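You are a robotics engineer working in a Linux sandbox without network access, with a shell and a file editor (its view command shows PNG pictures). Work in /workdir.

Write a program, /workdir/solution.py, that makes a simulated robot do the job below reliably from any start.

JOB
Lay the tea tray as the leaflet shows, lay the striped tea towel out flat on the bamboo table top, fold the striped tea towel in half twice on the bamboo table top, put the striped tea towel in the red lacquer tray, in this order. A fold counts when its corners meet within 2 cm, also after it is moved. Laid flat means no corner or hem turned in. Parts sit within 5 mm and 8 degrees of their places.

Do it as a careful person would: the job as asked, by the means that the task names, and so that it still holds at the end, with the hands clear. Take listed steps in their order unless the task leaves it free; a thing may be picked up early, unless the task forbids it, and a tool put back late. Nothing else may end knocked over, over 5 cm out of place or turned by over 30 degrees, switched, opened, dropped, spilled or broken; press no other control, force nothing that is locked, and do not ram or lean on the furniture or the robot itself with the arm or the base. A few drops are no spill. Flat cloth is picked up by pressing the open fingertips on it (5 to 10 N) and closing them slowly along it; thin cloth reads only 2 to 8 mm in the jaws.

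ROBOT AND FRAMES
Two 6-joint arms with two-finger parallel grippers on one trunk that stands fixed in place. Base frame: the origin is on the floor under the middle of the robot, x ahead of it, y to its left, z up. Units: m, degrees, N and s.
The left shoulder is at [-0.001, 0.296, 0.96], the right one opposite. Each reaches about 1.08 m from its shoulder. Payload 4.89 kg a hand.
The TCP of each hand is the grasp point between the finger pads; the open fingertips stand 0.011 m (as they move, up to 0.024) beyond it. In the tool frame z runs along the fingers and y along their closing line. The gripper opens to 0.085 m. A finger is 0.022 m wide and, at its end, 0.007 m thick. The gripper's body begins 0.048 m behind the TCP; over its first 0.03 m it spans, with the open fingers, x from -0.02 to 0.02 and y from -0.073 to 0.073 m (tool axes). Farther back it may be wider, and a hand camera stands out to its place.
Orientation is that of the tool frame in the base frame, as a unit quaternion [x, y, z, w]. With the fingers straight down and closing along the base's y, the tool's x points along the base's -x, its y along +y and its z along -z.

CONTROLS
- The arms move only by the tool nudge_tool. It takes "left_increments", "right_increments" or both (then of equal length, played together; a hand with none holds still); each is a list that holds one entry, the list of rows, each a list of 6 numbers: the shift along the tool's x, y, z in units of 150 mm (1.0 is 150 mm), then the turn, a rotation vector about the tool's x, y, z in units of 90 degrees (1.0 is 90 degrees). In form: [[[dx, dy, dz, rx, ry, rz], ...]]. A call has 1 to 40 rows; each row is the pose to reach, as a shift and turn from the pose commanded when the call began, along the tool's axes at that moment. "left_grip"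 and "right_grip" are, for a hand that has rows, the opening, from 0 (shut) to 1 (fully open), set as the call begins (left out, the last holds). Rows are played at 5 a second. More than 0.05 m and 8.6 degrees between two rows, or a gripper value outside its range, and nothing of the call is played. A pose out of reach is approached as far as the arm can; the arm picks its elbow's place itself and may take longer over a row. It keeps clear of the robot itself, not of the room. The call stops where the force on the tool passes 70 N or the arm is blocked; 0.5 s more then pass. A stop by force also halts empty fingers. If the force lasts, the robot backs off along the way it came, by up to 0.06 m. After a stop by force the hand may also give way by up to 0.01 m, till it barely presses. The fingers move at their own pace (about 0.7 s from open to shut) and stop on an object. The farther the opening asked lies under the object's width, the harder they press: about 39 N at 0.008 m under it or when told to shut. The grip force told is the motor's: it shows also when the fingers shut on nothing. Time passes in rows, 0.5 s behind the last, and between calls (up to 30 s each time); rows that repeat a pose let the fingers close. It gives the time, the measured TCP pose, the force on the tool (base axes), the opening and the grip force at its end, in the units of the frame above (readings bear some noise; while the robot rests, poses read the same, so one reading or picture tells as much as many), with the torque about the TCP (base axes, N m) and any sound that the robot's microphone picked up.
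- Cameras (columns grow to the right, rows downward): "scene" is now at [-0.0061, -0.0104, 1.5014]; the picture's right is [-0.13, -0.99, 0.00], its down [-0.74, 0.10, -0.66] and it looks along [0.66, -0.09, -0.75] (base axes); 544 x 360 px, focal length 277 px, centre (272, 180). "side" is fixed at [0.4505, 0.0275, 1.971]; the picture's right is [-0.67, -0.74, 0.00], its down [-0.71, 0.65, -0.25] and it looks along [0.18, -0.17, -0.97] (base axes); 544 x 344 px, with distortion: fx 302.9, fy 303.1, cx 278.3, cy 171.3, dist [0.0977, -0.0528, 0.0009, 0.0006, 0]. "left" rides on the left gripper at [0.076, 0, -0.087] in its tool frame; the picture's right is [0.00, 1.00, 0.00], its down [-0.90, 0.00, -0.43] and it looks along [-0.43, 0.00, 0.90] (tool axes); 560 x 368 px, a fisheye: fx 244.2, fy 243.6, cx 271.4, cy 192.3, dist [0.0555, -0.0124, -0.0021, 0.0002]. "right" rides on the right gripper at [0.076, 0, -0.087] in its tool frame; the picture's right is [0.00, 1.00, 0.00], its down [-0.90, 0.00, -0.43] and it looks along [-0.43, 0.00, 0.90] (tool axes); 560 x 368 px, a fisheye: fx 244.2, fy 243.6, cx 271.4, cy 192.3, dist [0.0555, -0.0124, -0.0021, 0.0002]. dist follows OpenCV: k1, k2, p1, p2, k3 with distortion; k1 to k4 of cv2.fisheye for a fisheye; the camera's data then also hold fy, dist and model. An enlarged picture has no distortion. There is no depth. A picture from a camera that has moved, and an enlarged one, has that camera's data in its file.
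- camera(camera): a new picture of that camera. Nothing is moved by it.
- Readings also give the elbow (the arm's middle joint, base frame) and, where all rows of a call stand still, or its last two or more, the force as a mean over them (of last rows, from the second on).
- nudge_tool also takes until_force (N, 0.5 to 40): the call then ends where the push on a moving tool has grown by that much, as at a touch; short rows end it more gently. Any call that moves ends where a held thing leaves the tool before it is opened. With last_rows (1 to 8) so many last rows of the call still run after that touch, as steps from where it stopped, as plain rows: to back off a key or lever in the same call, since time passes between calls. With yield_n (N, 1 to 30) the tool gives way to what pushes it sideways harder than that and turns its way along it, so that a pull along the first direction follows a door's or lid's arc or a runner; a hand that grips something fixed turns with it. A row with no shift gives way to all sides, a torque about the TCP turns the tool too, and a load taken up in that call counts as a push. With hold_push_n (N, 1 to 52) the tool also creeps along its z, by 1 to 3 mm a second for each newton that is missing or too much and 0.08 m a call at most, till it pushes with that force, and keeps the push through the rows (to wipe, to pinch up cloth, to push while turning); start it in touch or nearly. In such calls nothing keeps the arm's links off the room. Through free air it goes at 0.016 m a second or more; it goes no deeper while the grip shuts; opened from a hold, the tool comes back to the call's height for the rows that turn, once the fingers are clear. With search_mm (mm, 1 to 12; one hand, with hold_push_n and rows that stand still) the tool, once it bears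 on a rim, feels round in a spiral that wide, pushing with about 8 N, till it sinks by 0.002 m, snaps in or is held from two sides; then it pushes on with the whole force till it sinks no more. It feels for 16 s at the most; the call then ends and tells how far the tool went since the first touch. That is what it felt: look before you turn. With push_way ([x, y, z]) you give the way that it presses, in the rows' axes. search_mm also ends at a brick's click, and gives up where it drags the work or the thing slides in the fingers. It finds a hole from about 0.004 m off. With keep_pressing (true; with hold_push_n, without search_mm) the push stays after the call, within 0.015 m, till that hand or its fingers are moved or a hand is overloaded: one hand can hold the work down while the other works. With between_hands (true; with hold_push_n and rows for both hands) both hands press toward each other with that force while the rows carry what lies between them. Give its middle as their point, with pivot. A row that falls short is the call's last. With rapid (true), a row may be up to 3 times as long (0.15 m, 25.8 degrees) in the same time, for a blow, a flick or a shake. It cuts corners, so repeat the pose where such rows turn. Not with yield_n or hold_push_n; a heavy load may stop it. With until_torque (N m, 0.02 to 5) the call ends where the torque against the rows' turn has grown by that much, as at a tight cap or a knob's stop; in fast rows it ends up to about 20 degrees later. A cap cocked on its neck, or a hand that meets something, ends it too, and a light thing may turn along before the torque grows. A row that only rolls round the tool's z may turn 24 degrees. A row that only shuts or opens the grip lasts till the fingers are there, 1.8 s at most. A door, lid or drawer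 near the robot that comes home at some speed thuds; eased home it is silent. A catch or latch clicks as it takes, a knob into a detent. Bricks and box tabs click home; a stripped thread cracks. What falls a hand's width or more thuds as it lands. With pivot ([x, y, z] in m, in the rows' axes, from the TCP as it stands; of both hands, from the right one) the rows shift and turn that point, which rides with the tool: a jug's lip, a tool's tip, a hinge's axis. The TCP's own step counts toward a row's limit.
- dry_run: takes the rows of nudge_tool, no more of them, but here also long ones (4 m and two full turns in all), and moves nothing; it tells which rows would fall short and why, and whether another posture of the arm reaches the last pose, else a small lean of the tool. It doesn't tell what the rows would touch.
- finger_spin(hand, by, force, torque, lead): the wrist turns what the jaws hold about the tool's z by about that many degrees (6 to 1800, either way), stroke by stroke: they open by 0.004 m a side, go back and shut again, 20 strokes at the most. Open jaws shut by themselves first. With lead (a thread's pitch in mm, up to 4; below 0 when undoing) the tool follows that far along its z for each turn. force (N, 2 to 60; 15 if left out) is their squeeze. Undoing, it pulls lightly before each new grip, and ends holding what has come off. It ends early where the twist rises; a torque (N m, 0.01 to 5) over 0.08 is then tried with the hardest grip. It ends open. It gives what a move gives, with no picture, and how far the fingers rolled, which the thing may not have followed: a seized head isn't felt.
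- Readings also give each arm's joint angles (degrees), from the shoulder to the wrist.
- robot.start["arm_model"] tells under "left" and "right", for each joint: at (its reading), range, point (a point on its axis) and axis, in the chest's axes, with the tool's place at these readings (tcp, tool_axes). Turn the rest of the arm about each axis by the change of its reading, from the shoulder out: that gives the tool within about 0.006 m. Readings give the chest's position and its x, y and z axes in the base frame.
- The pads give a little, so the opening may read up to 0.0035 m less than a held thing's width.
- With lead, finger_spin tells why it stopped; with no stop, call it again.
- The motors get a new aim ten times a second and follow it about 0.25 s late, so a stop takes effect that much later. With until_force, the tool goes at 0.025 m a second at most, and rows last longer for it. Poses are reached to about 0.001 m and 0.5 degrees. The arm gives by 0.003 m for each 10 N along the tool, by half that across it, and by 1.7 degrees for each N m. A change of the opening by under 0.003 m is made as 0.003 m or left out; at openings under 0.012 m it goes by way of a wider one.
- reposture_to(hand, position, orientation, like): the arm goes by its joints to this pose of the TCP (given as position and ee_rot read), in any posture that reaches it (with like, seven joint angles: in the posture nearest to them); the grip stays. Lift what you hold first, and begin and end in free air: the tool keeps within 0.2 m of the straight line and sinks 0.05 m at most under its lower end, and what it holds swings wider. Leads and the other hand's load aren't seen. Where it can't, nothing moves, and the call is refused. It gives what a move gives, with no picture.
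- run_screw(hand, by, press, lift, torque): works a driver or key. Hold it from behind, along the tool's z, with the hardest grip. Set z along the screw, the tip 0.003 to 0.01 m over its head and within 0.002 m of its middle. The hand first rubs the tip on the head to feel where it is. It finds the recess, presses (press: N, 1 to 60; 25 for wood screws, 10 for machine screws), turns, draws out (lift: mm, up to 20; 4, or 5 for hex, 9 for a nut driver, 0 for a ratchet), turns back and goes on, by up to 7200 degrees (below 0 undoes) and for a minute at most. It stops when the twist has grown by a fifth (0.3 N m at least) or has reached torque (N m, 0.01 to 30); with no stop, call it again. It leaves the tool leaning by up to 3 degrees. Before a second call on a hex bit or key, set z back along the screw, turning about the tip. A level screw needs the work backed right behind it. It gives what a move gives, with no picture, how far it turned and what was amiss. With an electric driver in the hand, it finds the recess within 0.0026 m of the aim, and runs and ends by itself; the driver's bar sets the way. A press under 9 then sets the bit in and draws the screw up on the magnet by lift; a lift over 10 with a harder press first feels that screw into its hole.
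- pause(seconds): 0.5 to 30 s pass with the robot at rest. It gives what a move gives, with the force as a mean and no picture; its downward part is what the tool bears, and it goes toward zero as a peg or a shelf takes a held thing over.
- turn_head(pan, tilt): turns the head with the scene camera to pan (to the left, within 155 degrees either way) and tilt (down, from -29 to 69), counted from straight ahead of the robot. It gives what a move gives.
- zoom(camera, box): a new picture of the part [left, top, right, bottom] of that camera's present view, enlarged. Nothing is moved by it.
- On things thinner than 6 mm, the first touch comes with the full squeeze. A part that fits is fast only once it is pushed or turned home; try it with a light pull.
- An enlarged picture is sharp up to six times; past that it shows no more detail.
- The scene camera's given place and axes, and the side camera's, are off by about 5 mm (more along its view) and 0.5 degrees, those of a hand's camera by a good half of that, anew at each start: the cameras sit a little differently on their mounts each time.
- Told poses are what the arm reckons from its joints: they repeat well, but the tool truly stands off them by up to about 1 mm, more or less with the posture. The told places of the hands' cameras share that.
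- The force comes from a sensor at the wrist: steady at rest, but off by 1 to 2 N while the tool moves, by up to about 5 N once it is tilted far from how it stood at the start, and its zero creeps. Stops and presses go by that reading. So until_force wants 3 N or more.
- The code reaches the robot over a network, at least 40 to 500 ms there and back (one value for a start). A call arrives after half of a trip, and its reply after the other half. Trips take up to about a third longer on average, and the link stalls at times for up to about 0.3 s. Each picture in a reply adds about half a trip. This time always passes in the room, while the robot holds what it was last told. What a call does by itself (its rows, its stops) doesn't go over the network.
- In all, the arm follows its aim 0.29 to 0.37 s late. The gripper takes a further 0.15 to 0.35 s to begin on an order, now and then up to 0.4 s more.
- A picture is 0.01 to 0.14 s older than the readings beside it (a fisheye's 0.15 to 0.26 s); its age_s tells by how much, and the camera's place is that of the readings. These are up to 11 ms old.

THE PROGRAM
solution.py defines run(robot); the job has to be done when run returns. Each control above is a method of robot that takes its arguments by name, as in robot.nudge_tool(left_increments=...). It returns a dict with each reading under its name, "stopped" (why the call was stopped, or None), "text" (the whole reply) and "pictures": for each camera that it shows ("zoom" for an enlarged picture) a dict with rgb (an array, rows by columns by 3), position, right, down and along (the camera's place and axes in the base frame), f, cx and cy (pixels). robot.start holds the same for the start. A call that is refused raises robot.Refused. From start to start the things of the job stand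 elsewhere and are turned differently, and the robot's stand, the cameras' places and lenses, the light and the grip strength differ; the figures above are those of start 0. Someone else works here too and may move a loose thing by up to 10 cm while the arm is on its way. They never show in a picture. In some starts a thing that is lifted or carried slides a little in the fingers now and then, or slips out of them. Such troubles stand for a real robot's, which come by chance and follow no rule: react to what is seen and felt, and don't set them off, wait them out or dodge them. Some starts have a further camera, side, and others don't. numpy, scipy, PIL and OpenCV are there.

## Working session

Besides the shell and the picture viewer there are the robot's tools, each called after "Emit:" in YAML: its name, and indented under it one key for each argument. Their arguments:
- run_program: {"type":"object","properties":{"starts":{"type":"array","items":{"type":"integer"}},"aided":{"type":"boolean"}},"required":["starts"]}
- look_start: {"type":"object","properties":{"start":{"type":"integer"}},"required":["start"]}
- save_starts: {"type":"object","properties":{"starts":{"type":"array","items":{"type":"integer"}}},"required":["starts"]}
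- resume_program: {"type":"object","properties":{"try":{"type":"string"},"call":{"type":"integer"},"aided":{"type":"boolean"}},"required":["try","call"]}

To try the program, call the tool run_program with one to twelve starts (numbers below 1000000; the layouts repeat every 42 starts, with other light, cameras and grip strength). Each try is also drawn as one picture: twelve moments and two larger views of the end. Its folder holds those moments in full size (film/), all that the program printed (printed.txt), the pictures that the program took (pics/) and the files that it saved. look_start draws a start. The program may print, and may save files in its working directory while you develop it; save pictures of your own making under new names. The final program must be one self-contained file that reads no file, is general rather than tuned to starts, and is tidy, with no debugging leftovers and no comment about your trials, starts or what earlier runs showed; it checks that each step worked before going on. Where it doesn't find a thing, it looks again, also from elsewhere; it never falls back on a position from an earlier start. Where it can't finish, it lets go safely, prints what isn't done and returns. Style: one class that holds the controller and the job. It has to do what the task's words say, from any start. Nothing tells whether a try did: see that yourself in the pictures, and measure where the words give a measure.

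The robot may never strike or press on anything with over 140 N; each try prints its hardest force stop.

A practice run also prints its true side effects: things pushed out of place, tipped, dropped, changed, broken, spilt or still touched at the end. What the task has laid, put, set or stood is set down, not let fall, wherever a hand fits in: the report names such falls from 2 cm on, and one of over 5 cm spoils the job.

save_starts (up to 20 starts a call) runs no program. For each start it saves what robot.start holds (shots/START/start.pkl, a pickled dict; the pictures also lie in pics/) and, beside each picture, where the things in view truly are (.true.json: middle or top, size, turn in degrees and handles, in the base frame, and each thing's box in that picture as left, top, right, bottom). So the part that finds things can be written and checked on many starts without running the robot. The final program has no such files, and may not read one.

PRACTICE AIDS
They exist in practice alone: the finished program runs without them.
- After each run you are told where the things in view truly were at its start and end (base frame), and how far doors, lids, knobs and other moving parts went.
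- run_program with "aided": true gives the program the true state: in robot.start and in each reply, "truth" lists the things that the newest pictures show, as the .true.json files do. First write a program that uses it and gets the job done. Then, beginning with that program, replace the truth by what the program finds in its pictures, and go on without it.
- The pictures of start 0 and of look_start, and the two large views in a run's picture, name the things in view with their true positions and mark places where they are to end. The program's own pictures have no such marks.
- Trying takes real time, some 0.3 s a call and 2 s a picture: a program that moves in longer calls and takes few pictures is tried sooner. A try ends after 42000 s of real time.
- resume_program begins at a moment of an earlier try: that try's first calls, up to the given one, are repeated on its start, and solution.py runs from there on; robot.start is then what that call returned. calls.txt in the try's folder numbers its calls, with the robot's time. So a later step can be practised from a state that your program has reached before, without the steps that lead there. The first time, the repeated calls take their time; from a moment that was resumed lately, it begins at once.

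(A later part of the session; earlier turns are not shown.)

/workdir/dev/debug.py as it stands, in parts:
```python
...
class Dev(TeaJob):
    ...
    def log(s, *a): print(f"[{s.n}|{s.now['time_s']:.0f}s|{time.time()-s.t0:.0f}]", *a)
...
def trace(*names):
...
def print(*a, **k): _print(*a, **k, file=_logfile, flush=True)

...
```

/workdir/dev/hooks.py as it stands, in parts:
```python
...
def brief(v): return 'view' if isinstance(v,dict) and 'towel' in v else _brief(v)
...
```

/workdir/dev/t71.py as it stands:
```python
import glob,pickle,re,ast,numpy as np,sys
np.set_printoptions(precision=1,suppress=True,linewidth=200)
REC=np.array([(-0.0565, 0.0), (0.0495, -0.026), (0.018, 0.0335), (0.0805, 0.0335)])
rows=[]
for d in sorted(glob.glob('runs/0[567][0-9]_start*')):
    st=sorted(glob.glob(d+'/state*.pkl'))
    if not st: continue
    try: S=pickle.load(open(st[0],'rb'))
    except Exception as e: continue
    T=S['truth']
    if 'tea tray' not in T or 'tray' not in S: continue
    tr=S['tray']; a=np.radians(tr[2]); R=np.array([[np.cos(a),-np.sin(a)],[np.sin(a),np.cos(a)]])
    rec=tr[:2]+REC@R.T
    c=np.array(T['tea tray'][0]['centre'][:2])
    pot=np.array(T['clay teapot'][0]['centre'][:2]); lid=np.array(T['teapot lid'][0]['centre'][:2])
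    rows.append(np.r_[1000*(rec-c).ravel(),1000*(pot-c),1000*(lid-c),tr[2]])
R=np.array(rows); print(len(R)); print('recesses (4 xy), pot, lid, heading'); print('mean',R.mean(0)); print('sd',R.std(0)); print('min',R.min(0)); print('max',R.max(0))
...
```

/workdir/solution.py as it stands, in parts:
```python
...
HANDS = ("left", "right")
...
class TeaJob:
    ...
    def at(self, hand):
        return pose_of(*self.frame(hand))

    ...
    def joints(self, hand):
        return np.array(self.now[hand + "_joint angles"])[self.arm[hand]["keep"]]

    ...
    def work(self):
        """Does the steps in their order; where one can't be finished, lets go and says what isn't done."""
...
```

```bash
cd /workdir; cat >> dev/t71.py <<'E'
for c in (-58.2,-58.6):
    dl=np.hypot(R[:,10],R[:,11]-c); dp=np.hypot(R[:,8],R[:,9]-c); print(c,'lid',np.sort(dl)[-8:],'pot',np.sort(dp)[-5:])
print('lid-pot',np.sort(np.hypot(R[:,10]-R[:,8],R[:,11]-R[:,9]))[-6:])
E
python3 dev/t71.py | tail -3; cat dev/e33.py; cat dev/mk.sh
```

```text
-58.2 lid [3.8 3.9 3.9 3.9 4.1 4.1 4.3 4.3] pot [3.1 3.4 3.4 3.4 3.4]
-58.6 lid [3.5 3.5 3.5 3.8 3.9 3.9 4.  4. ] pot [3.  3.1 3.1 3.1 3.1]
lid-pot [2.2 2.2 2.2 2.2 2.2 2.2]
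LIMIT=3000
def corner_height(s,corner):
    old,s.tag=s.tag,'height'; h=TeaJob.corner_height(s,corner); s.tag=old
    t=s.truth.get('striped tea towel')
    if not t: return h
    C=np.array(t[0]['own_corners']); c=C[norm(C[:,:2]-corner).argmin()]
    s.log('HEIGHT','seen %.1f true %.1f'%(1000*h,1000*(c[2]-TABLE)),'corner',brief(corner),'off',brief(c[:2]-corner))
    return c[2]-TABLE-.0023
Dev.corner_height=corner_height
def run(robot):
    global S
    s=S=Dev(robot)
    try:
        s.work(); s.log('END')
    except Exception: print(traceback.format_exc())
cd /workdir; cat src/[0-8]*.py dev/debug.py dev/hooks.py $1 > solution.py; python3 -c "import ast;ast.parse(open('solution.py').read())"
```

```bash
cd /workdir; grep -l "passed its limit" runs/0[4-7]*/log.txt | while read f; do echo == $f; grep -A2 "passed its limit" $f | grep -v TOWEL | cut -c1-230 | head -8; done | head -150
```

```text
== runs/044_start21/log.txt
[332|803s|2559] STOP stopped in row 1 (right hand): the force on the tool passed its limit at 90 N (the readings are from after the stop); the commanded pose is now the measured one
[332|803s|2559] pinch {'left': [0.6398, -0.1884, 0.7665, -154.199, -9.0031, -4.3525], 'right': [0.3812, -0.3434, 0.7665, 18.1693, 9.5014, 3.1183]}  [0.0025, 0.0077]
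[332|803s|2559] take_ends ['view'] -> True
--
[382|936s|3159] STOP stopped in row 4 (right hand): the force on the tool passed its limit at 70 N (the readings are from after the stop); the commanded pose is now the measured one
[382|936s|3159] pinch {'left': [0.5763, -0.319, 0.7649, -60.8173, 0.0, -0.0], 'right': [0.3981, -0.4195, 0.7665, 58.8004, 5.1802, 8.5537]}  [0.0019, 0.0031]
[382|936s|3159] take_short_edge ['view'] -> {'left': -0.0, 'right': 119.6177}
--
== runs/074_start483/log.txt
[281|642s|1714] STOP stopped in row 2 (right hand): the force on the tool passed its limit at 127 N (the readings are from after the stop); the commanded pose is now the measured one
[282|643s|1717] STOP stopped in row 1 (right hand): the force on the tool passed its limit at 102 N (the readings are from after the stop); the commanded pose is now the measured one
[282|643s|1717] SHORT right [0.3858, -0.4175, 0.8164, -90.081, -0.081, -0.0809] [0.3851, -0.4173, 0.7653, -90.1621, -0.3242, 0.0005] [] [-24.  10. 152. 161.  90.  66.]
[282|643s|1717] pinch {'right': [0.385, -0.4171, 0.7649, -90.0, 0.0, -0.0]}  [0.0024]
== runs/077_start21/log.txt
[5|11s|5] STOP stopped in row 1 (right hand): the force on the tool passed its limit at 93 N (the readings are from after the stop); the commanded pose is now the measured one
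[5|11s|5] shut [0.8 0.  1.5] [ 0.2 -0.3 -0.2] [3.4, -1.1, 4.7] [-14.7, 11.1, 0.0, 157.5, 176.7, 84.8, -32.8] 0.0
[6|13s|6] lift [ 0.6  0.3 48.3] [ 0.2 -0.5 -0.3] [0.2, -0.2, -0.6] [-14.5, -3.6, 0.0, 155.1, 159.5, 85.0, -32.5] 0.0
--
[15|32s|15] STOP stopped in row 1 (right hand): the force on the tool passed its limit at 180 N (the readings are from after the stop); the commanded pose is now the measured one
[15|32s|15] shut [0.3 0.1 1.7] [ 0.2 -0.2 -0. ] [2.6, -0.4, 3.8] [-8.1, 9.6, 0.0, 151.2, 160.7, 90.0, -98.2] 0.0
[16|34s|16] lift [-0.2  0.2 48.5] [ 0.  -0.2  0. ] [-0.4, -0.3, -0.1] [-8.1, -1.8, 0.0, 148.9, 146.8, 90.0, -98.2] 0.0
--
== runs/077_start483/log.txt
[5|11s|5] STOP stopped in row 1 (right hand): the force on the tool passed its limit at 141 N (the readings are from after the stop); the commanded pose is now the measured one
[5|11s|5] shut [-0.1 -0.1 -0.2] [ 0.3 -0.7 -0.1] [-1.9, 0.5, -1.3] [-14.7, 11.5, 0.0, 157.5, 176.8, 84.9, -32.9] 0.0
[6|12s|6] STOP stopped in row 1 (right hand): the force on the tool passed its limit at 96 N (the readings are from after the stop); the commanded pose is now the measured one
[6|12s|6] SHORT right [0.3811, -0.3435, 0.8163, 18.4711, 8.7987, 3.0575] [0.3826, -0.3437, 0.7659, 18.6031, 9.178, 2.8988] [] [-15.  12. 158. 178.  85. -33.]
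[6|12s|6] lift [ 1.4 -0.3 -0.6] [ 0.4 -0.3 -0.2] [-2.2, 0.5, 15.8] [-14.7, 12.0, 0.0, 157.5, 177.7, 84.9, -32.9] 0.0
--
[10|20s|10] STOP stopped in row 1 (right hand): the force on the tool passed its limit at 144 N (the readings are from after the stop); the commanded pose is now the measured one
[10|20s|10] shut [ 1.1  0.1 -0.5] [ 0.3 -0.2 -0.2] [-0.1, 0.3, -0.6] [-18.1, 8.9, 0.0, 157.7, 170.0, 80.9, -69.6] 0.0
== runs/078_start21/log.txt
[45|95s|49] STOP stopped in row 3 (right hand): the force on the tool passed its limit at 70 N (the readings are from after the stop); the commanded pose is now the measured one
[45|95s|49] 0.013 [ 0.6  0.4 -0.2] [0.4, -0.4, 0.6] 0.0124 0.0
== runs/078_start483/log.txt
[45|84s|43] STOP stopped in row 2 (right hand): the force on the tool passed its limit at 80 N (the readings are from after the stop); the commanded pose is now the measured one
[45|84s|43] 0.013 [-0.1  0.3 -0.3] [0.8, -0.5, 0.8] 0.0116 0.0
== runs/079_start516/log.txt
[363|883s|2679] STOP stopped in row 1 (right hand): the force on the tool passed its limit at 70 N (the readings are from after the stop); the commanded pose is now the measured one
[364|884s|2686] pinch {'left': [0.6532, -0.2032, 0.7649, -59.1017, 0.0, -0.0], 'right': [0.4782, -0.3432, 0.7665, -100.9612, -1.9014, -9.8176]}  [0.003, 0.0019]
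[364|884s|2686] take_short_edge ['view'] -> {'left': -0.0, 'right': -41.8595}
== runs/079_start525/log.txt
[264|648s|1789] STOP stopped in row 2 (right hand): the force on the tool passed its limit at 81 N (the readings are from after the stop); the commanded pose is now the measured one
[265|650s|1796] pinch {'left': [0.4066, -0.0963, 0.7649, -100.854, -0.0, -0.0], 'right': [0.3635, -0.3576, 0.7673, 79.702, -3.5754, -19.6778]}  [0.0028, 0.0028]
[265|650s|1796] take_edge [{'left': [[0.3805, -0.0729], [-0.1883, -0.9821], [0.9821, -0.1883]], 'right': [[0.3308, -0.3698], [0.1788, 0.9839], [0.9839, -0.1788]]}] -> {'left': -90.0, 'right': 90.0}
```

```bash
cd /workdir; ls dev/e3*.py; cat dev/e31.py dev/e32.py 2>/dev/null | head -90; for d in runs/07[678]_*; do echo == $d; cut -c1-220 $d/log.txt | tail -32; done | head -150
```

```text
dev/e3.py
dev/e30.py
dev/e31.py
dev/e32.py
dev/e33.py
def lid(s): 
    t=s.truth['teapot lid'][0]; return t['centre'],t['tilt']
def run(robot):
    global S, checkpoint
    s=S=resumed(robot); checkpoint=lambda *a:None; s.seated={}
    try:
        foot=vec(lid(s)[0][:2],TABLE) if 'teapot lid' in s.truth else None
        s.look('right'); foot=vec(lid(s)[0][:2],TABLE); s.log(foot,s.wall)
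        for ahead in AHEAD:
            foot=vec(lid(s)[0][:2],TABLE)
            take=hold_pose('lid',foot,90,-45)+pose((0,-ahead,0)); s.log('room',s.wall_room('right',take,.03))
            s.travel({'right':above(take,.055)},grip=.0296); s.go('right',above(take,.018),speed=.1)
            s.log('stopped',s.go('right',take,speed=.025,until_force=5)); s.look('right',foot+.02*Z,.03)
            s.log('down',1000*(s.at('right')-take)[:3],s.at('right')[3:],s.now['right_force'],lid(s))
            s.set_grip(['right'],.0036,hold=4); s.look('right',foot+.02*Z,.03)
            s.log('shut',ahead,s.opening('right'),s.now['right_force'],lid(s))
            if s.holds('lid'):
                s.go('right',s.shifted('right',(0,.0,.02)),speed=.05,hold=3); s.look('right',foot+.04*Z,.03); s.log('up',s.opening('right'),lid(s))
                s.go('right',s.shifted('right',-.03*Z),speed=.01,until_force=3.5)
            s.set_grip(['right'],.0296,hold=3); s.go('right',s.shifted('right',.05*Z)); s.look('right'); s.log('off',lid(s))
    except Exception: print(traceback.format_exc())
AHEAD=(.006,.004,.002,0)
def run(robot):
    global S
    s=S=Dev(robot); s.front,s.wall=.335,-.688
    try:
        s.travel({'left':LEFT_REST})
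        for p in ([.44,-.27,.7649,60,0,0],[.41,-.3,.7649,60,0,0],[.385,-.33,.7649,60,0,0],[0.375,-0.33,0.7649,90,0,0],[0.3812,-0.3434,0.7665,18.1693,9.5014,3.1183],[0.3701,-0.3407,0.7665,51.366,6.2434,7.8115]):
            p=np.array(p); st=lambda t:s.log(t,np.round(1000*(s.at('right')-p)[:3],1),s.now['right_force'],s.opening('right'),s.now['right_gripper_force'])
            s.hover({'right':p},PINCH); s.log('POSE',p)
            s.press({'right':p},8); st('press')
            for w in (.038,.034,.029,.022,.013):
                r=s.set_grip(['right'],w,hold=2,hold_push_n=8); st(w)
                if r and 'limit' in r: s.lift_off(['right']); return
            s.lift_off(['right'],speed=.12); st('lift')
    except Exception: print(traceback.format_exc())
== runs/076_start489
[32|54s|1] [ 0.465 -0.662  0.74 ] -0.6880000000000001
[32|54s|1] room 0.010513355529546797
[35|61s|4] stopped None
[36|61s|5] down [-0.5   -0.145  0.455] [ 90.4384   0.1723 -45.046 ] [0.5, -1.7, 1.2] ([0.465, -0.662, 0.754], 0)
[38|64s|7] shut 0.006 0.0143 [0.7, -1.4, 1.4] ([0.465, -0.662, 0.754], 0)
[40|66s|9] up 0.0143 ([0.465, -0.662, 0.773], 0)
[44|72s|13] off ([0.465, -0.662, 0.754], 0)
[44|72s|13] room 0.012513355529546799
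[47|77s|16] stopped None
[48|77s|16] down [ 0.2   -0.145  0.355] [ 89.8248  -0.0684 -44.7161] [0.3, -1.5, 2.1] ([0.465, -0.662, 0.754], 0)
[50|80s|18] shut 0.004 0.0143 [0.9, -1.8, 2.0] ([0.465, -0.662, 0.754], 0)
[52|82s|20] up 0.0143 ([0.465, -0.662, 0.774], 0)
[56|88s|25] off ([0.465, -0.662, 0.754], 0)
[56|88s|25] room 0.0145133555295468
[59|93s|27] stopped None
[60|93s|28] down [ 0.7   -0.145 -0.545] [ 89.8242  -0.0697 -45.4392] [0.7, -1.3, 1.7] ([0.465, -0.662, 0.754], 0)
[62|96s|30] shut 0.002 0.0143 [0.5, -1.3, 1.8] ([0.466, -0.662, 0.754], 0)
[64|98s|32] up 0.0143 ([0.466, -0.663, 0.774], 0)
[68|104s|36] off ([0.466, -0.663, 0.754], 0)
[68|104s|36] room 0.015513355529546802
[71|109s|39] stopped None
[72|109s|39] down [ 0.3   -0.445  0.155] [ 89.9123   0.215  -44.9719] [0.2, -1.9, 2.6] ([0.466, -0.663, 0.754], 0)
[74|112s|41] shut 0 0.0149 [0.1, -1.4, 2.5] ([0.467, -0.663, 0.754], 0)
[76|114s|43] up 0.0149 ([0.466, -0.663, 0.774], 0)
[80|120s|47] off ([0.466, -0.663, 0.754], 0)
== runs/077_start21
[14|30s|14] press [ 0.   0.2 -2.5] [0.  0.1 0.1] [-1.4, -0.1, 7.4] [-8.3, 10.7, 0.0, 151.5, 162.3, 89.9, -98.3] 0.0418
[15|32s|15] STOP stopped in row 1 (right hand): the force on the tool passed its limit at 180 N (the readings are from after the stop); the commanded pose is now the measured one
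[15|32s|15] shut [0.3 0.1 1.7] [ 0.2 -0.2 -0. ] [2.6, -0.4, 3.8] [-8.1, 9.6, 0.0, 151.2, 160.7, 90.0, -98.2] 0.0
[16|34s|16] lift [-0.2  0.2 48.5] [ 0.  -0.2  0. ] [-0.4, -0.3, -0.1] [-8.1, -1.8, 0.0, 148.9, 146.8, 90.0, -98.2] 0.0
[17|36s|17] POSE [ 0.36   -0.33    0.7649 80.      0.      0.    ]
[17|36s|17] hover [-0.2  0.8 30.2] [0. 0. 0.] [-0.3, -0.5, -0.1] [-8.5, 0.3, 0.0, 152.3, 152.6, 90.0, -88.6] 0.0415
[18|37s|18] down [ 0.7 -0.8  2.4] [ 0.   0.1 -0.1] [-0.7, 0.4, 0.0] [-8.8, 7.9, 0.0, 153.5, 161.5, 90.0, -88.8] 0.0415
[19|39s|19] press [ 0.7 -0.6 -2.9] [0. 0. 0.] [-2.0, -0.3, 10.0] [-8.8, 9.4, 0.0, 153.6, 163.1, 90.0, -88.8] 0.0418
[20|42s|21] STOP stopped in row 2 (right hand): the force on the tool passed its limit at 81 N (the readings are from after the stop); the commanded pose is now the measured one
[20|42s|21] shut [ 0.8 -0.3 -0.9] [0. 0. 0.] [-1.2, -0.2, 4.3] [-8.6, 8.9, 0.0, 153.5, 162.4, 90.0, -88.7] 0.0
[21|44s|22] lift [ 0.5 -0.1 49.3] [ 0.   0.1 -0.1] [-0.4, -0.4, -0.1] [-8.6, -4.3, 0.0, 151.0, 146.8, 90.0, -88.7] 0.0
[22|46s|23] POSE [ 0.3701 -0.3407  0.7665 51.366   6.2434  7.8115]
[22|46s|23] hover [ 0.1 -0.2 29.9] [ 0.3 -0.1  0. ] [0.3, -0.2, 0.0] [-18.5, -1.1, 0.0, 156.5, 158.7, 80.7, -69.9] 0.0415
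[23|48s|24] down [ 0.1 -0.2  2. ] [-0.2 -0.  -0.1] [0.2, -0.4, 0.2] [-18.4, 8.0, 0.0, 157.8, 169.3, 80.7, -69.3] 0.0415
[24|50s|25] press [ 0.9  0.5 -2.5] [-0.2 -0.1 -0.2] [-0.7, -0.6, 7.4] [-18.1, 9.7, 0.0, 157.8, 171.1, 80.8, -69.0] 0.0418
[25|52s|26] STOP stopped in row 1 (right hand): the force on the tool passed its limit at 194 N (the readings are from after the stop); the commanded pose is now the measured one
[25|52s|26] shut [ 1.1 -0.5  3.1] [-0.1 -0.3 -0.4] [4.7, -1.4, 6.6] [-18.0, 7.6, 0.0, 157.5, 168.4, 81.1, -69.1] 0.0
[26|54s|27] lift [ 0.8  0.1 48.7] [-0.1 -0.4 -0.4] [0.2, -0.1, -0.3] [-18.0, -6.4, 0.0, 154.9, 151.8, 81.1, -69.0] 0.0
[27|56s|28] POSE [ 0.385  -0.33    0.7649 60.      0.      0.    ]
[27|56s|28] hover [-0.5  0.3 29.8] [0.1 0.1 0.1] [-0.4, -0.2, 0.4] [-8.0, 3.7, 0.0, 148.7, 152.4, 89.9, -68.1] 0.0415
[28|58s|28] down [0.4 0.1 2. ] [0.1 0.1 0.1] [-0.7, -0.5, 0.6] [-8.1, 10.5, 0.0, 149.8, 160.2, 89.9, -68.2] 0.0415
[29|60s|29] press [ 0.9 -0.2 -2.4] [0.1 0.1 0.1] [-2.3, 0.6, 6.5] [-8.0, 11.7, 0.0, 149.9, 161.6, 89.9, -68.1] 0.0418
[30|62s|30] STOP stopped in row 2 (right hand): the force on the tool passed its limit at 107 N (the readings are from after the stop); the commanded pose is now the measured one
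[30|62s|30] shut [ 0.8  0.1 -0.6] [ 0.1 -0.4  0.2] [1.0, -0.2, 1.1] [-8.0, 11.2, 0.0, 149.6, 160.4, 89.9, -68.2] 0.0
[31|64s|31] lift [ 0.2 -0.4 49.2] [ 0.1 -0.4  0.2] [0.1, 0.4, 0.3] [-8.1, -0.4, 0.0, 147.3, 146.5, 89.8, -68.2] 0.0
[32|68s|33] POSE [  0.385   -0.3      0.7649 -45.       0.       0.    ]
[32|68s|33] hover [ 0.5  0.5 29.9] [-0.   0.1 -0. ] [-0.2, 0.3, 0.8] [-2.3, 5.0, 0.0, 147.2, 152.2, 90.1, 42.7] 0.0415
[33|70s|34] down [-0.1 -0.2  2.2] [-0.   0.1 -0. ] [-0.2, -0.2, 0.0] [-2.4, 11.3, 0.0, 148.4, 159.8, 90.1, 42.6] 0.0415
[34|72s|35] press [-0.2 -0.2 -2.5] [-0.   0.1 -0. ] [-1.9, -0.5, 7.6] [-2.4, 12.5, 0.0, 148.5, 161.0, 90.1, 42.6] 0.0418
[35|73s|36] STOP stopped in row 1 (right hand): the held thing left the tool; the commanded pose is now the measured one
[35|73s|36] shut [ 0.1  0.5 -0.6] [-0.  0.  0.] [-0.2, -0.2, -0.6] [-2.4, 12.0, 0.0, 148.5, 160.5, 90.0, 42.7] 0.0
[36|75s|37] lift [ 0.1  0.5 49.3] [-0.   0.1 -0. ] [0.1, -0.4, -0.1] [-2.4, 0.8, 0.0, 146.2, 147.1, 90.0, 42.7] 0.0
== runs/077_start483
[6|12s|6] STOP stopped in row 1 (right hand): the force on the tool passed its limit at 96 N (the readings are from after the stop); the commanded pose is now the measured one
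[6|12s|6] SHORT right [0.3811, -0.3435, 0.8163, 18.4711, 8.7987, 3.0575] [0.3826, -0.3437, 0.7659, 18.6031, 9.178, 2.8988] [] [-15.  12. 158. 178.  85. -33.]
[6|12s|6] lift [ 1.4 -0.3 -0.6] [ 0.4 -0.3 -0.2] [-2.2, 0.5, 15.8] [-14.7, 12.0, 0.0, 157.5, 177.7, 84.9, -32.9] 0.0
[7|15s|7] POSE [ 0.3701 -0.3407  0.7665 51.366   6.2434  7.8115]
[7|15s|7] hover [-0.3  0.1 30. ] [-0.2 -0.1 -0. ] [-0.5, -0.5, 0.8] [-18.4, -1.3, 0.0, 156.5, 158.6, 80.7, -69.3] 0.0416
[8|16s|8] down [0.  0.1 1.6] [ 0.3  0.1 -0.1] [-0.3, 0.0, 0.6] [-18.5, 8.1, 0.0, 158.0, 169.7, 80.6, -69.9] 0.0416
[9|18s|9] press [ 1.2  0.9 -2.2] [ 0.3  0.1 -0.1] [-1.3, 0.1, 7.8] [-18.2, 9.7, 0.0, 157.9, 171.2, 80.7, -69.6] 0.042
[10|20s|10] STOP stopped in row 1 (right hand): the force on the tool passed its limit at 144 N (the readings are from after the stop); the commanded pose is now the measured one
[10|20s|10] shut [ 1.1  0.1 -0.5] [ 0.3 -0.2 -0.2] [-0.1, 0.3, -0.6] [-18.1, 8.9, 0.0, 157.7, 170.0, 80.9, -69.6] 0.0
[11|22s|10] lift [ 1.   0.  48.9] [ 0.3  0.  -0.2] [-0.5, -0.1, -1.0] [-18.2, -6.6, 0.0, 155.2, 152.3, 80.8, -69.7] 0.0
[12|24s|12] POSE [ 0.375  -0.33    0.7649 90.      0.      0.    ]
[12|24s|12] hover [ 0.1  0.7 30.4] [ 0.2  0.  -0.2] [0.0, -0.1, 0.8] [-8.0, 2.4, 0.0, 150.0, 152.4, 90.1, -98.1] 0.0424
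[13|26s|12] down [ 0.  -0.4  2.1] [ 0.2  0.  -0.2] [-0.4, 0.3, 0.2] [-8.1, 9.6, 0.0, 151.3, 160.9, 90.1, -98.3] 0.0424
[14|28s|13] press [ 0.  -0.3 -2.5] [ 0.2  0.1 -0.2] [-0.9, 0.0, 8.1] [-8.1, 10.7, 0.0, 151.4, 162.2, 90.1, -98.2] 0.0424
[15|30s|14] STOP stopped in row 1 (right hand): the force on the tool passed its limit at 180 N (the readings are from after the stop); the commanded pose is now the measured one
[15|30s|14] shut [0.1 0.2 0.7] [ 0.1  0.2 -0.1] [1.6, 0.0, 2.6] [-8.1, 10.0, 0.0, 151.4, 161.5, 90.1, -98.2] 0.0
[16|30s|15] STOP stopped in row 1 (right hand): the force on the tool passed its limit at 95 N (the readings are from after the stop); the commanded pose is now the measured one
[16|30s|15] SHORT right [0.3751, -0.3298, 0.8156, 90.081, 0.243, -0.0808] [0.3747, -0.3299, 0.7642, 90.081, 0.0001, -0.162] [] [ -8.  10. 151. 162.  90. -98.]
[16|30s|15] lift [-0.3  0.1 -0.7] [ 0.1  0.  -0.2] [-11.6, 1.4, 41.4] [-8.1, 10.3, 0.0, 151.4, 161.6, 90.1, -98.2] 0.0
[17|31s|15] STOP stopped in row 1 (right hand): the force on the tool passed its limit at 93 N (the readings are from after the stop); the commanded pose is now the measured one
[17|31s|15] SHORT right [0.36, -0.33, 0.7949, 80.0, 0.0, 0.0] [0.375, -0.33, 0.7644, 90.081, -0.0809, -0.081] [] [ -8.  10. 151. 162.  90. -98.]
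Traceback (most recent call last):
  File "solution.py", line 1899, in run
    s.hover({'right':p},PINCH); s.log('POSE',p); st('hover')
    ~~~~~~~^^^^^^^^^^^^^^^^^^^
  File "solution.py", line 1316, in hover
    self.travel({h: above(p, 0.03) for h, p in poses.items()}, TABLE + 0.1, grip=opening)
    ~~~~~~~~~~~^^^^^^^^^^^^^^^^^^^^^^^^^^^^^^^^^^^^^^^^^^^^^^^^^^^^^^^^^^^^^^^^^^^^^^^^^^
  File "solution.py", line 949, in travel
    raise RuntimeError(f"a hand was stopped on its way ({stopped})")
RuntimeError: a hand was stopped on its way (stopped in row 1 (right hand): the force on the tool passed its limit at 93 N (the readings are from after the stop); the commanded pose is now the measured one)

== runs/078_start21
[11|23s|10] POSE [ 0.41   -0.3     0.7649 60.      0.      0.    ]
[13|27s|12] press [ 0.4 -0.4 -2.4] [-1.2, 0.0, 6.7] 0.0418 0.7
[14|29s|13] 0.038 [ 1.1 -0.6 -1.9] [1.0, -1.0, 6.1] 0.0372 0.8
[15|30s|14] 0.034 [ 0.6 -0.4 -1.5] [-2.1, -0.7, 9.6] 0.0332 0.8
[16|32s|15] 0.029 [ 0.6 -0.4 -1.1] [-1.5, -0.1, 6.8] 0.0285 0.1
[17|39s|18] 0.022 [ 0.7 -0.6 -0.6] [-2.1, -0.4, 9.5] 0.0205 0.8
[18|40s|19] 0.013 [ 0.2 -0.4 -0.5] [0.0, -1.6, 6.5] 0.0133 0.0
[19|42s|20] lift [ 0.  -0.5 47.1] [-0.6, -0.6, -1.2] 0.0133 0.0
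[20|44s|21] POSE [ 0.385  -0.33    0.7649 60.      0.      0.    ]
[22|47s|24] press [ 0.2  0.7 -2.6] [-1.7, 0.3, 6.5] 0.0425 0.7
[23|50s|25] 0.038 [ 1.   0.5 -2. ] [0.9, -1.3, 5.9] 0.0384 0.8
[24|52s|26] 0.034 [ 0.9  0.6 -1.5] [-1.7, -0.2, 6.6] 0.0335 0.1
[25|54s|28] 0.029 [ 0.6  0.7 -1.1] [0.3, -1.1, 6.6] 0.0285 0.2
[26|55s|29] 0.022 [ 0.8  0.8 -0.6] [-2.1, 0.0, 7.1] 0.0208 0.9
[27|57s|30] 0.013 [ 1.1  0.6 -0.5] [-1.0, -0.9, 7.1] 0.0124 0.1
[28|59s|31] lift [-0.6  0.9 47.1] [-0.4, -0.1, -0.1] 0.0127 0.1
[29|61s|32] POSE [ 0.375  -0.33    0.7649 90.      0.      0.    ]
[31|65s|34] press [-0.1 -0.1 -2.7] [-1.2, 0.5, 6.9] 0.0428 0.8
[32|67s|35] 0.038 [ 0.6 -0.3 -2. ] [-1.3, 0.2, 6.9] 0.0369 0.4
[33|69s|36] 0.034 [ 0.2 -0.1 -1.6] [-1.8, 0.2, 7.1] 0.0332 1.7
[34|71s|37] 0.029 [ 1.2  0.  -1.4] [-0.1, -0.1, 9.7] 0.0295 0.2
[35|73s|38] 0.022 [ 0.8  0.2 -1. ] [0.0, -0.3, 9.8] 0.022 0.1
[36|75s|39] 0.013 [ 0.3 -0.5 -0.4] [-2.1, -3.0, 8.6] 0.0121 0.0
[37|76s|40] lift [ 0.  -0.7 47.5] [0.0, -0.1, -0.2] 0.0121 0.0
[38|80s|42] POSE [ 0.3812 -0.3434  0.7665 18.1693  9.5014  3.1183]
[40|84s|44] press [ 1.   0.5 -2.7] [-0.9, -0.4, 7.2] 0.0418 0.1
[41|86s|45] 0.038 [ 1.   0.4 -2. ] [-0.4, 0.1, 6.9] 0.0372 0.4
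[42|90s|47] 0.034 [ 0.9  0.2 -1.7] [-2.9, 0.6, 7.3] 0.0335 1.2
[43|91s|48] 0.029 [ 0.7 -0.1 -1.2] [-2.3, 0.0, 8.8] 0.0276 0.6
[44|93s|49] 0.022 [ 0.5 -0.2 -0.8] [-1.2, -0.5, 8.0] 0.0217 0.1
[45|95s|49] STOP stopped in row 3 (right hand): the force on the tool passed its limit at 70 N (the readings are from after the stop); the commanded pose is now the measured one
[45|95s|49] 0.013 [ 0.6  0.4 -0.2] [0.4, -0.4, 0.6] 0.0124 0.0
== runs/078_start483
[11|22s|10] POSE [ 0.41   -0.3     0.7649 60.      0.      0.    ]
[13|25s|12] press [ 0.7  0.1 -2.5] [-1.2, -0.6, 9.7] 0.0428 0.9
[14|27s|13] 0.038 [ 1.2 -0.3 -1.8] [1.0, -0.8, 6.3] 0.038 0.9
[15|29s|14] 0.034 [ 0.8 -0.1 -1.3] [0.2, -0.3, 9.2] 0.0332 1.5
[16|31s|15] 0.029 [-0.1  0.6 -0.8] [-1.7, -0.1, 9.8] 0.0288 1.3
[17|32s|16] 0.022 [ 0.   0.5 -0.4] [-1.0, 0.0, 6.4] 0.0212 1.9
[18|34s|16] 0.013 [ 0.2  0.  -0.2] [-1.7, -0.2, 9.4] 0.0132 0.1
[19|36s|17] lift [ 0.   0.3 47.2] [-0.2, -0.1, -0.6] 0.0132 0.1
[20|37s|18] POSE [ 0.385  -0.33    0.7649 60.      0.      0.    ]
[22|41s|20] press [ 0.7  0.4 -2.4] [-1.7, 0.2, 9.3] 0.0428 1.3
[23|43s|21] 0.038 [ 1.3  0.1 -1.7] [0.2, -0.1, 9.0] 0.038 0.5
[24|44s|22] 0.034 [ 1.1  0.3 -1.2] [0.1, -0.3, 9.1] 0.0332 1.2
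[25|46s|23] 0.029 [ 0.3  0.7 -0.9] [-1.9, 0.8, 8.4] 0.0292 0.6
[26|48s|24] 0.022 [ 0.6  0.5 -0.4] [-1.5, 0.5, 6.5] 0.0216 0.0
[27|50s|25] 0.013 [ 0.9  0.5 -0.2] [-1.2, 0.1, 7.7] 0.0132 0.1
[28|51s|26] lift [ 0.   0.5 47.8] [0.0, -0.3, -0.1] 0.0136 0.1
[29|54s|27] POSE [ 0.375  -0.33    0.7649 90.      0.      0.    ]
[31|57s|29] press [ 0.6  0.  -2.3] [-1.1, -0.8, 6.8] 0.0428 1.1
[32|59s|30] 0.038 [ 0.9 -0.2 -1.6] [1.8, 2.1, 6.7] 0.038 0.9
[33|61s|30] 0.034 [-0.4 -0.4 -1.2] [-0.8, -2.1, 8.0] 0.0336 1.6
[34|63s|32] 0.029 [ 0.1 -0.2 -0.9] [-0.6, -0.1, 7.8] 0.0292 0.0
[35|65s|33] 0.022 [ 0.8 -0.1 -0.4] [0.8, 2.7, 8.8] 0.0212 0.1
[36|68s|34] 0.013 [ 0.1 -0.3 -0.3] [-0.6, 0.2, 9.9] 0.0136 0.1
[37|69s|35] lift [-0.6 -0.3 47.5] [-0.2, -0.3, -0.5] 0.014 0.1
```

```bash
cd /workdir; cat > dev/e34.py <<'E'
LIMIT=3600
_call=Dev.call
def call(s,name,**kw):
    before={h:(brief(s.at(h)),s.joints(h).round().tolist()) for h in HANDS}
    r=_call(s,name,**kw)
    if 'passed its limit' in (r.get('stopped') or ''): s.log('SPIKE',s.tag,{k:v for k,v in kw.items() if 'incr' not in k},before)
    return r
Dev.call=call
trace('seeming_jut')
def run(robot):
    global S
    s=S=Dev(robot)
    try:
        s.work(); s.log('END')
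    except Exception: print(traceback.format_exc())
E
sh dev/mk.sh dev/e34.py; diff -rq src src_080; cat dev/f5.py
```

```text
# compact story of each run
import re,sys,glob,ast,numpy as np
for d in sorted(glob.glob(f'/workdir/runs/{sys.argv[1]}_start*'),key=lambda d:int(d.split('start')[1])):
    out=[]; n=0; k=None
    for l in open(d+'/log.txt'):
        m=re.match(r'\[(\d+)\|\d+s\|(\d+)\] (.*)',l)
        if m: n,t,x=int(m[1]),int(m[2]),m[3]
        else: x=l
        for a,b in (('lay_doubled','D'),('draw_over_edge','O'),('lay_flat','F'),('stroke_out','s'),('put_towel_down','p')):
            if x.startswith(a): out.append(b)
        if x.startswith('lay_tea_tray'): out.append(f'TEA@{n}')
        if x.startswith('TOWEL check'):
            k=int(x[11]); C=np.array(ast.literal_eval(re.search(r'\[\[.*\]\]',x)[0])); i={0:0,1:1,2:5}[k]
            e3,e2=(np.sort(np.linalg.norm((C[:,None]-C)[...,:j],axis=-1)[np.triu_indices(4,1)])[i] for j in (3,2))
        if x.startswith('SHEET'):
            ok='True' in x[:12]
            if k==0 and ok: out.append(f'flat@{n}')
            if k: out.append(f"{'hq'[k-1]}{e3:.0f}"+(f'/{e2:.0f}' if e3>16 else '')+('' if ok else 'X'))
        if x.startswith('Taking'): out.append(f'[{n}: {x[23:60].strip()}]')
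        if x.startswith('STOP') and 'held thing' not in x: out.append(f'[STOP {n} {x[5:90]}]')
        if x.startswith('END'): out.append(f'**END@{n} {t}s**\n     ')
        if re.match(r'\w+Error|Stopped',x): out.append(x.strip()[:80])
    print(d.split('start')[1]+':',*out)
```

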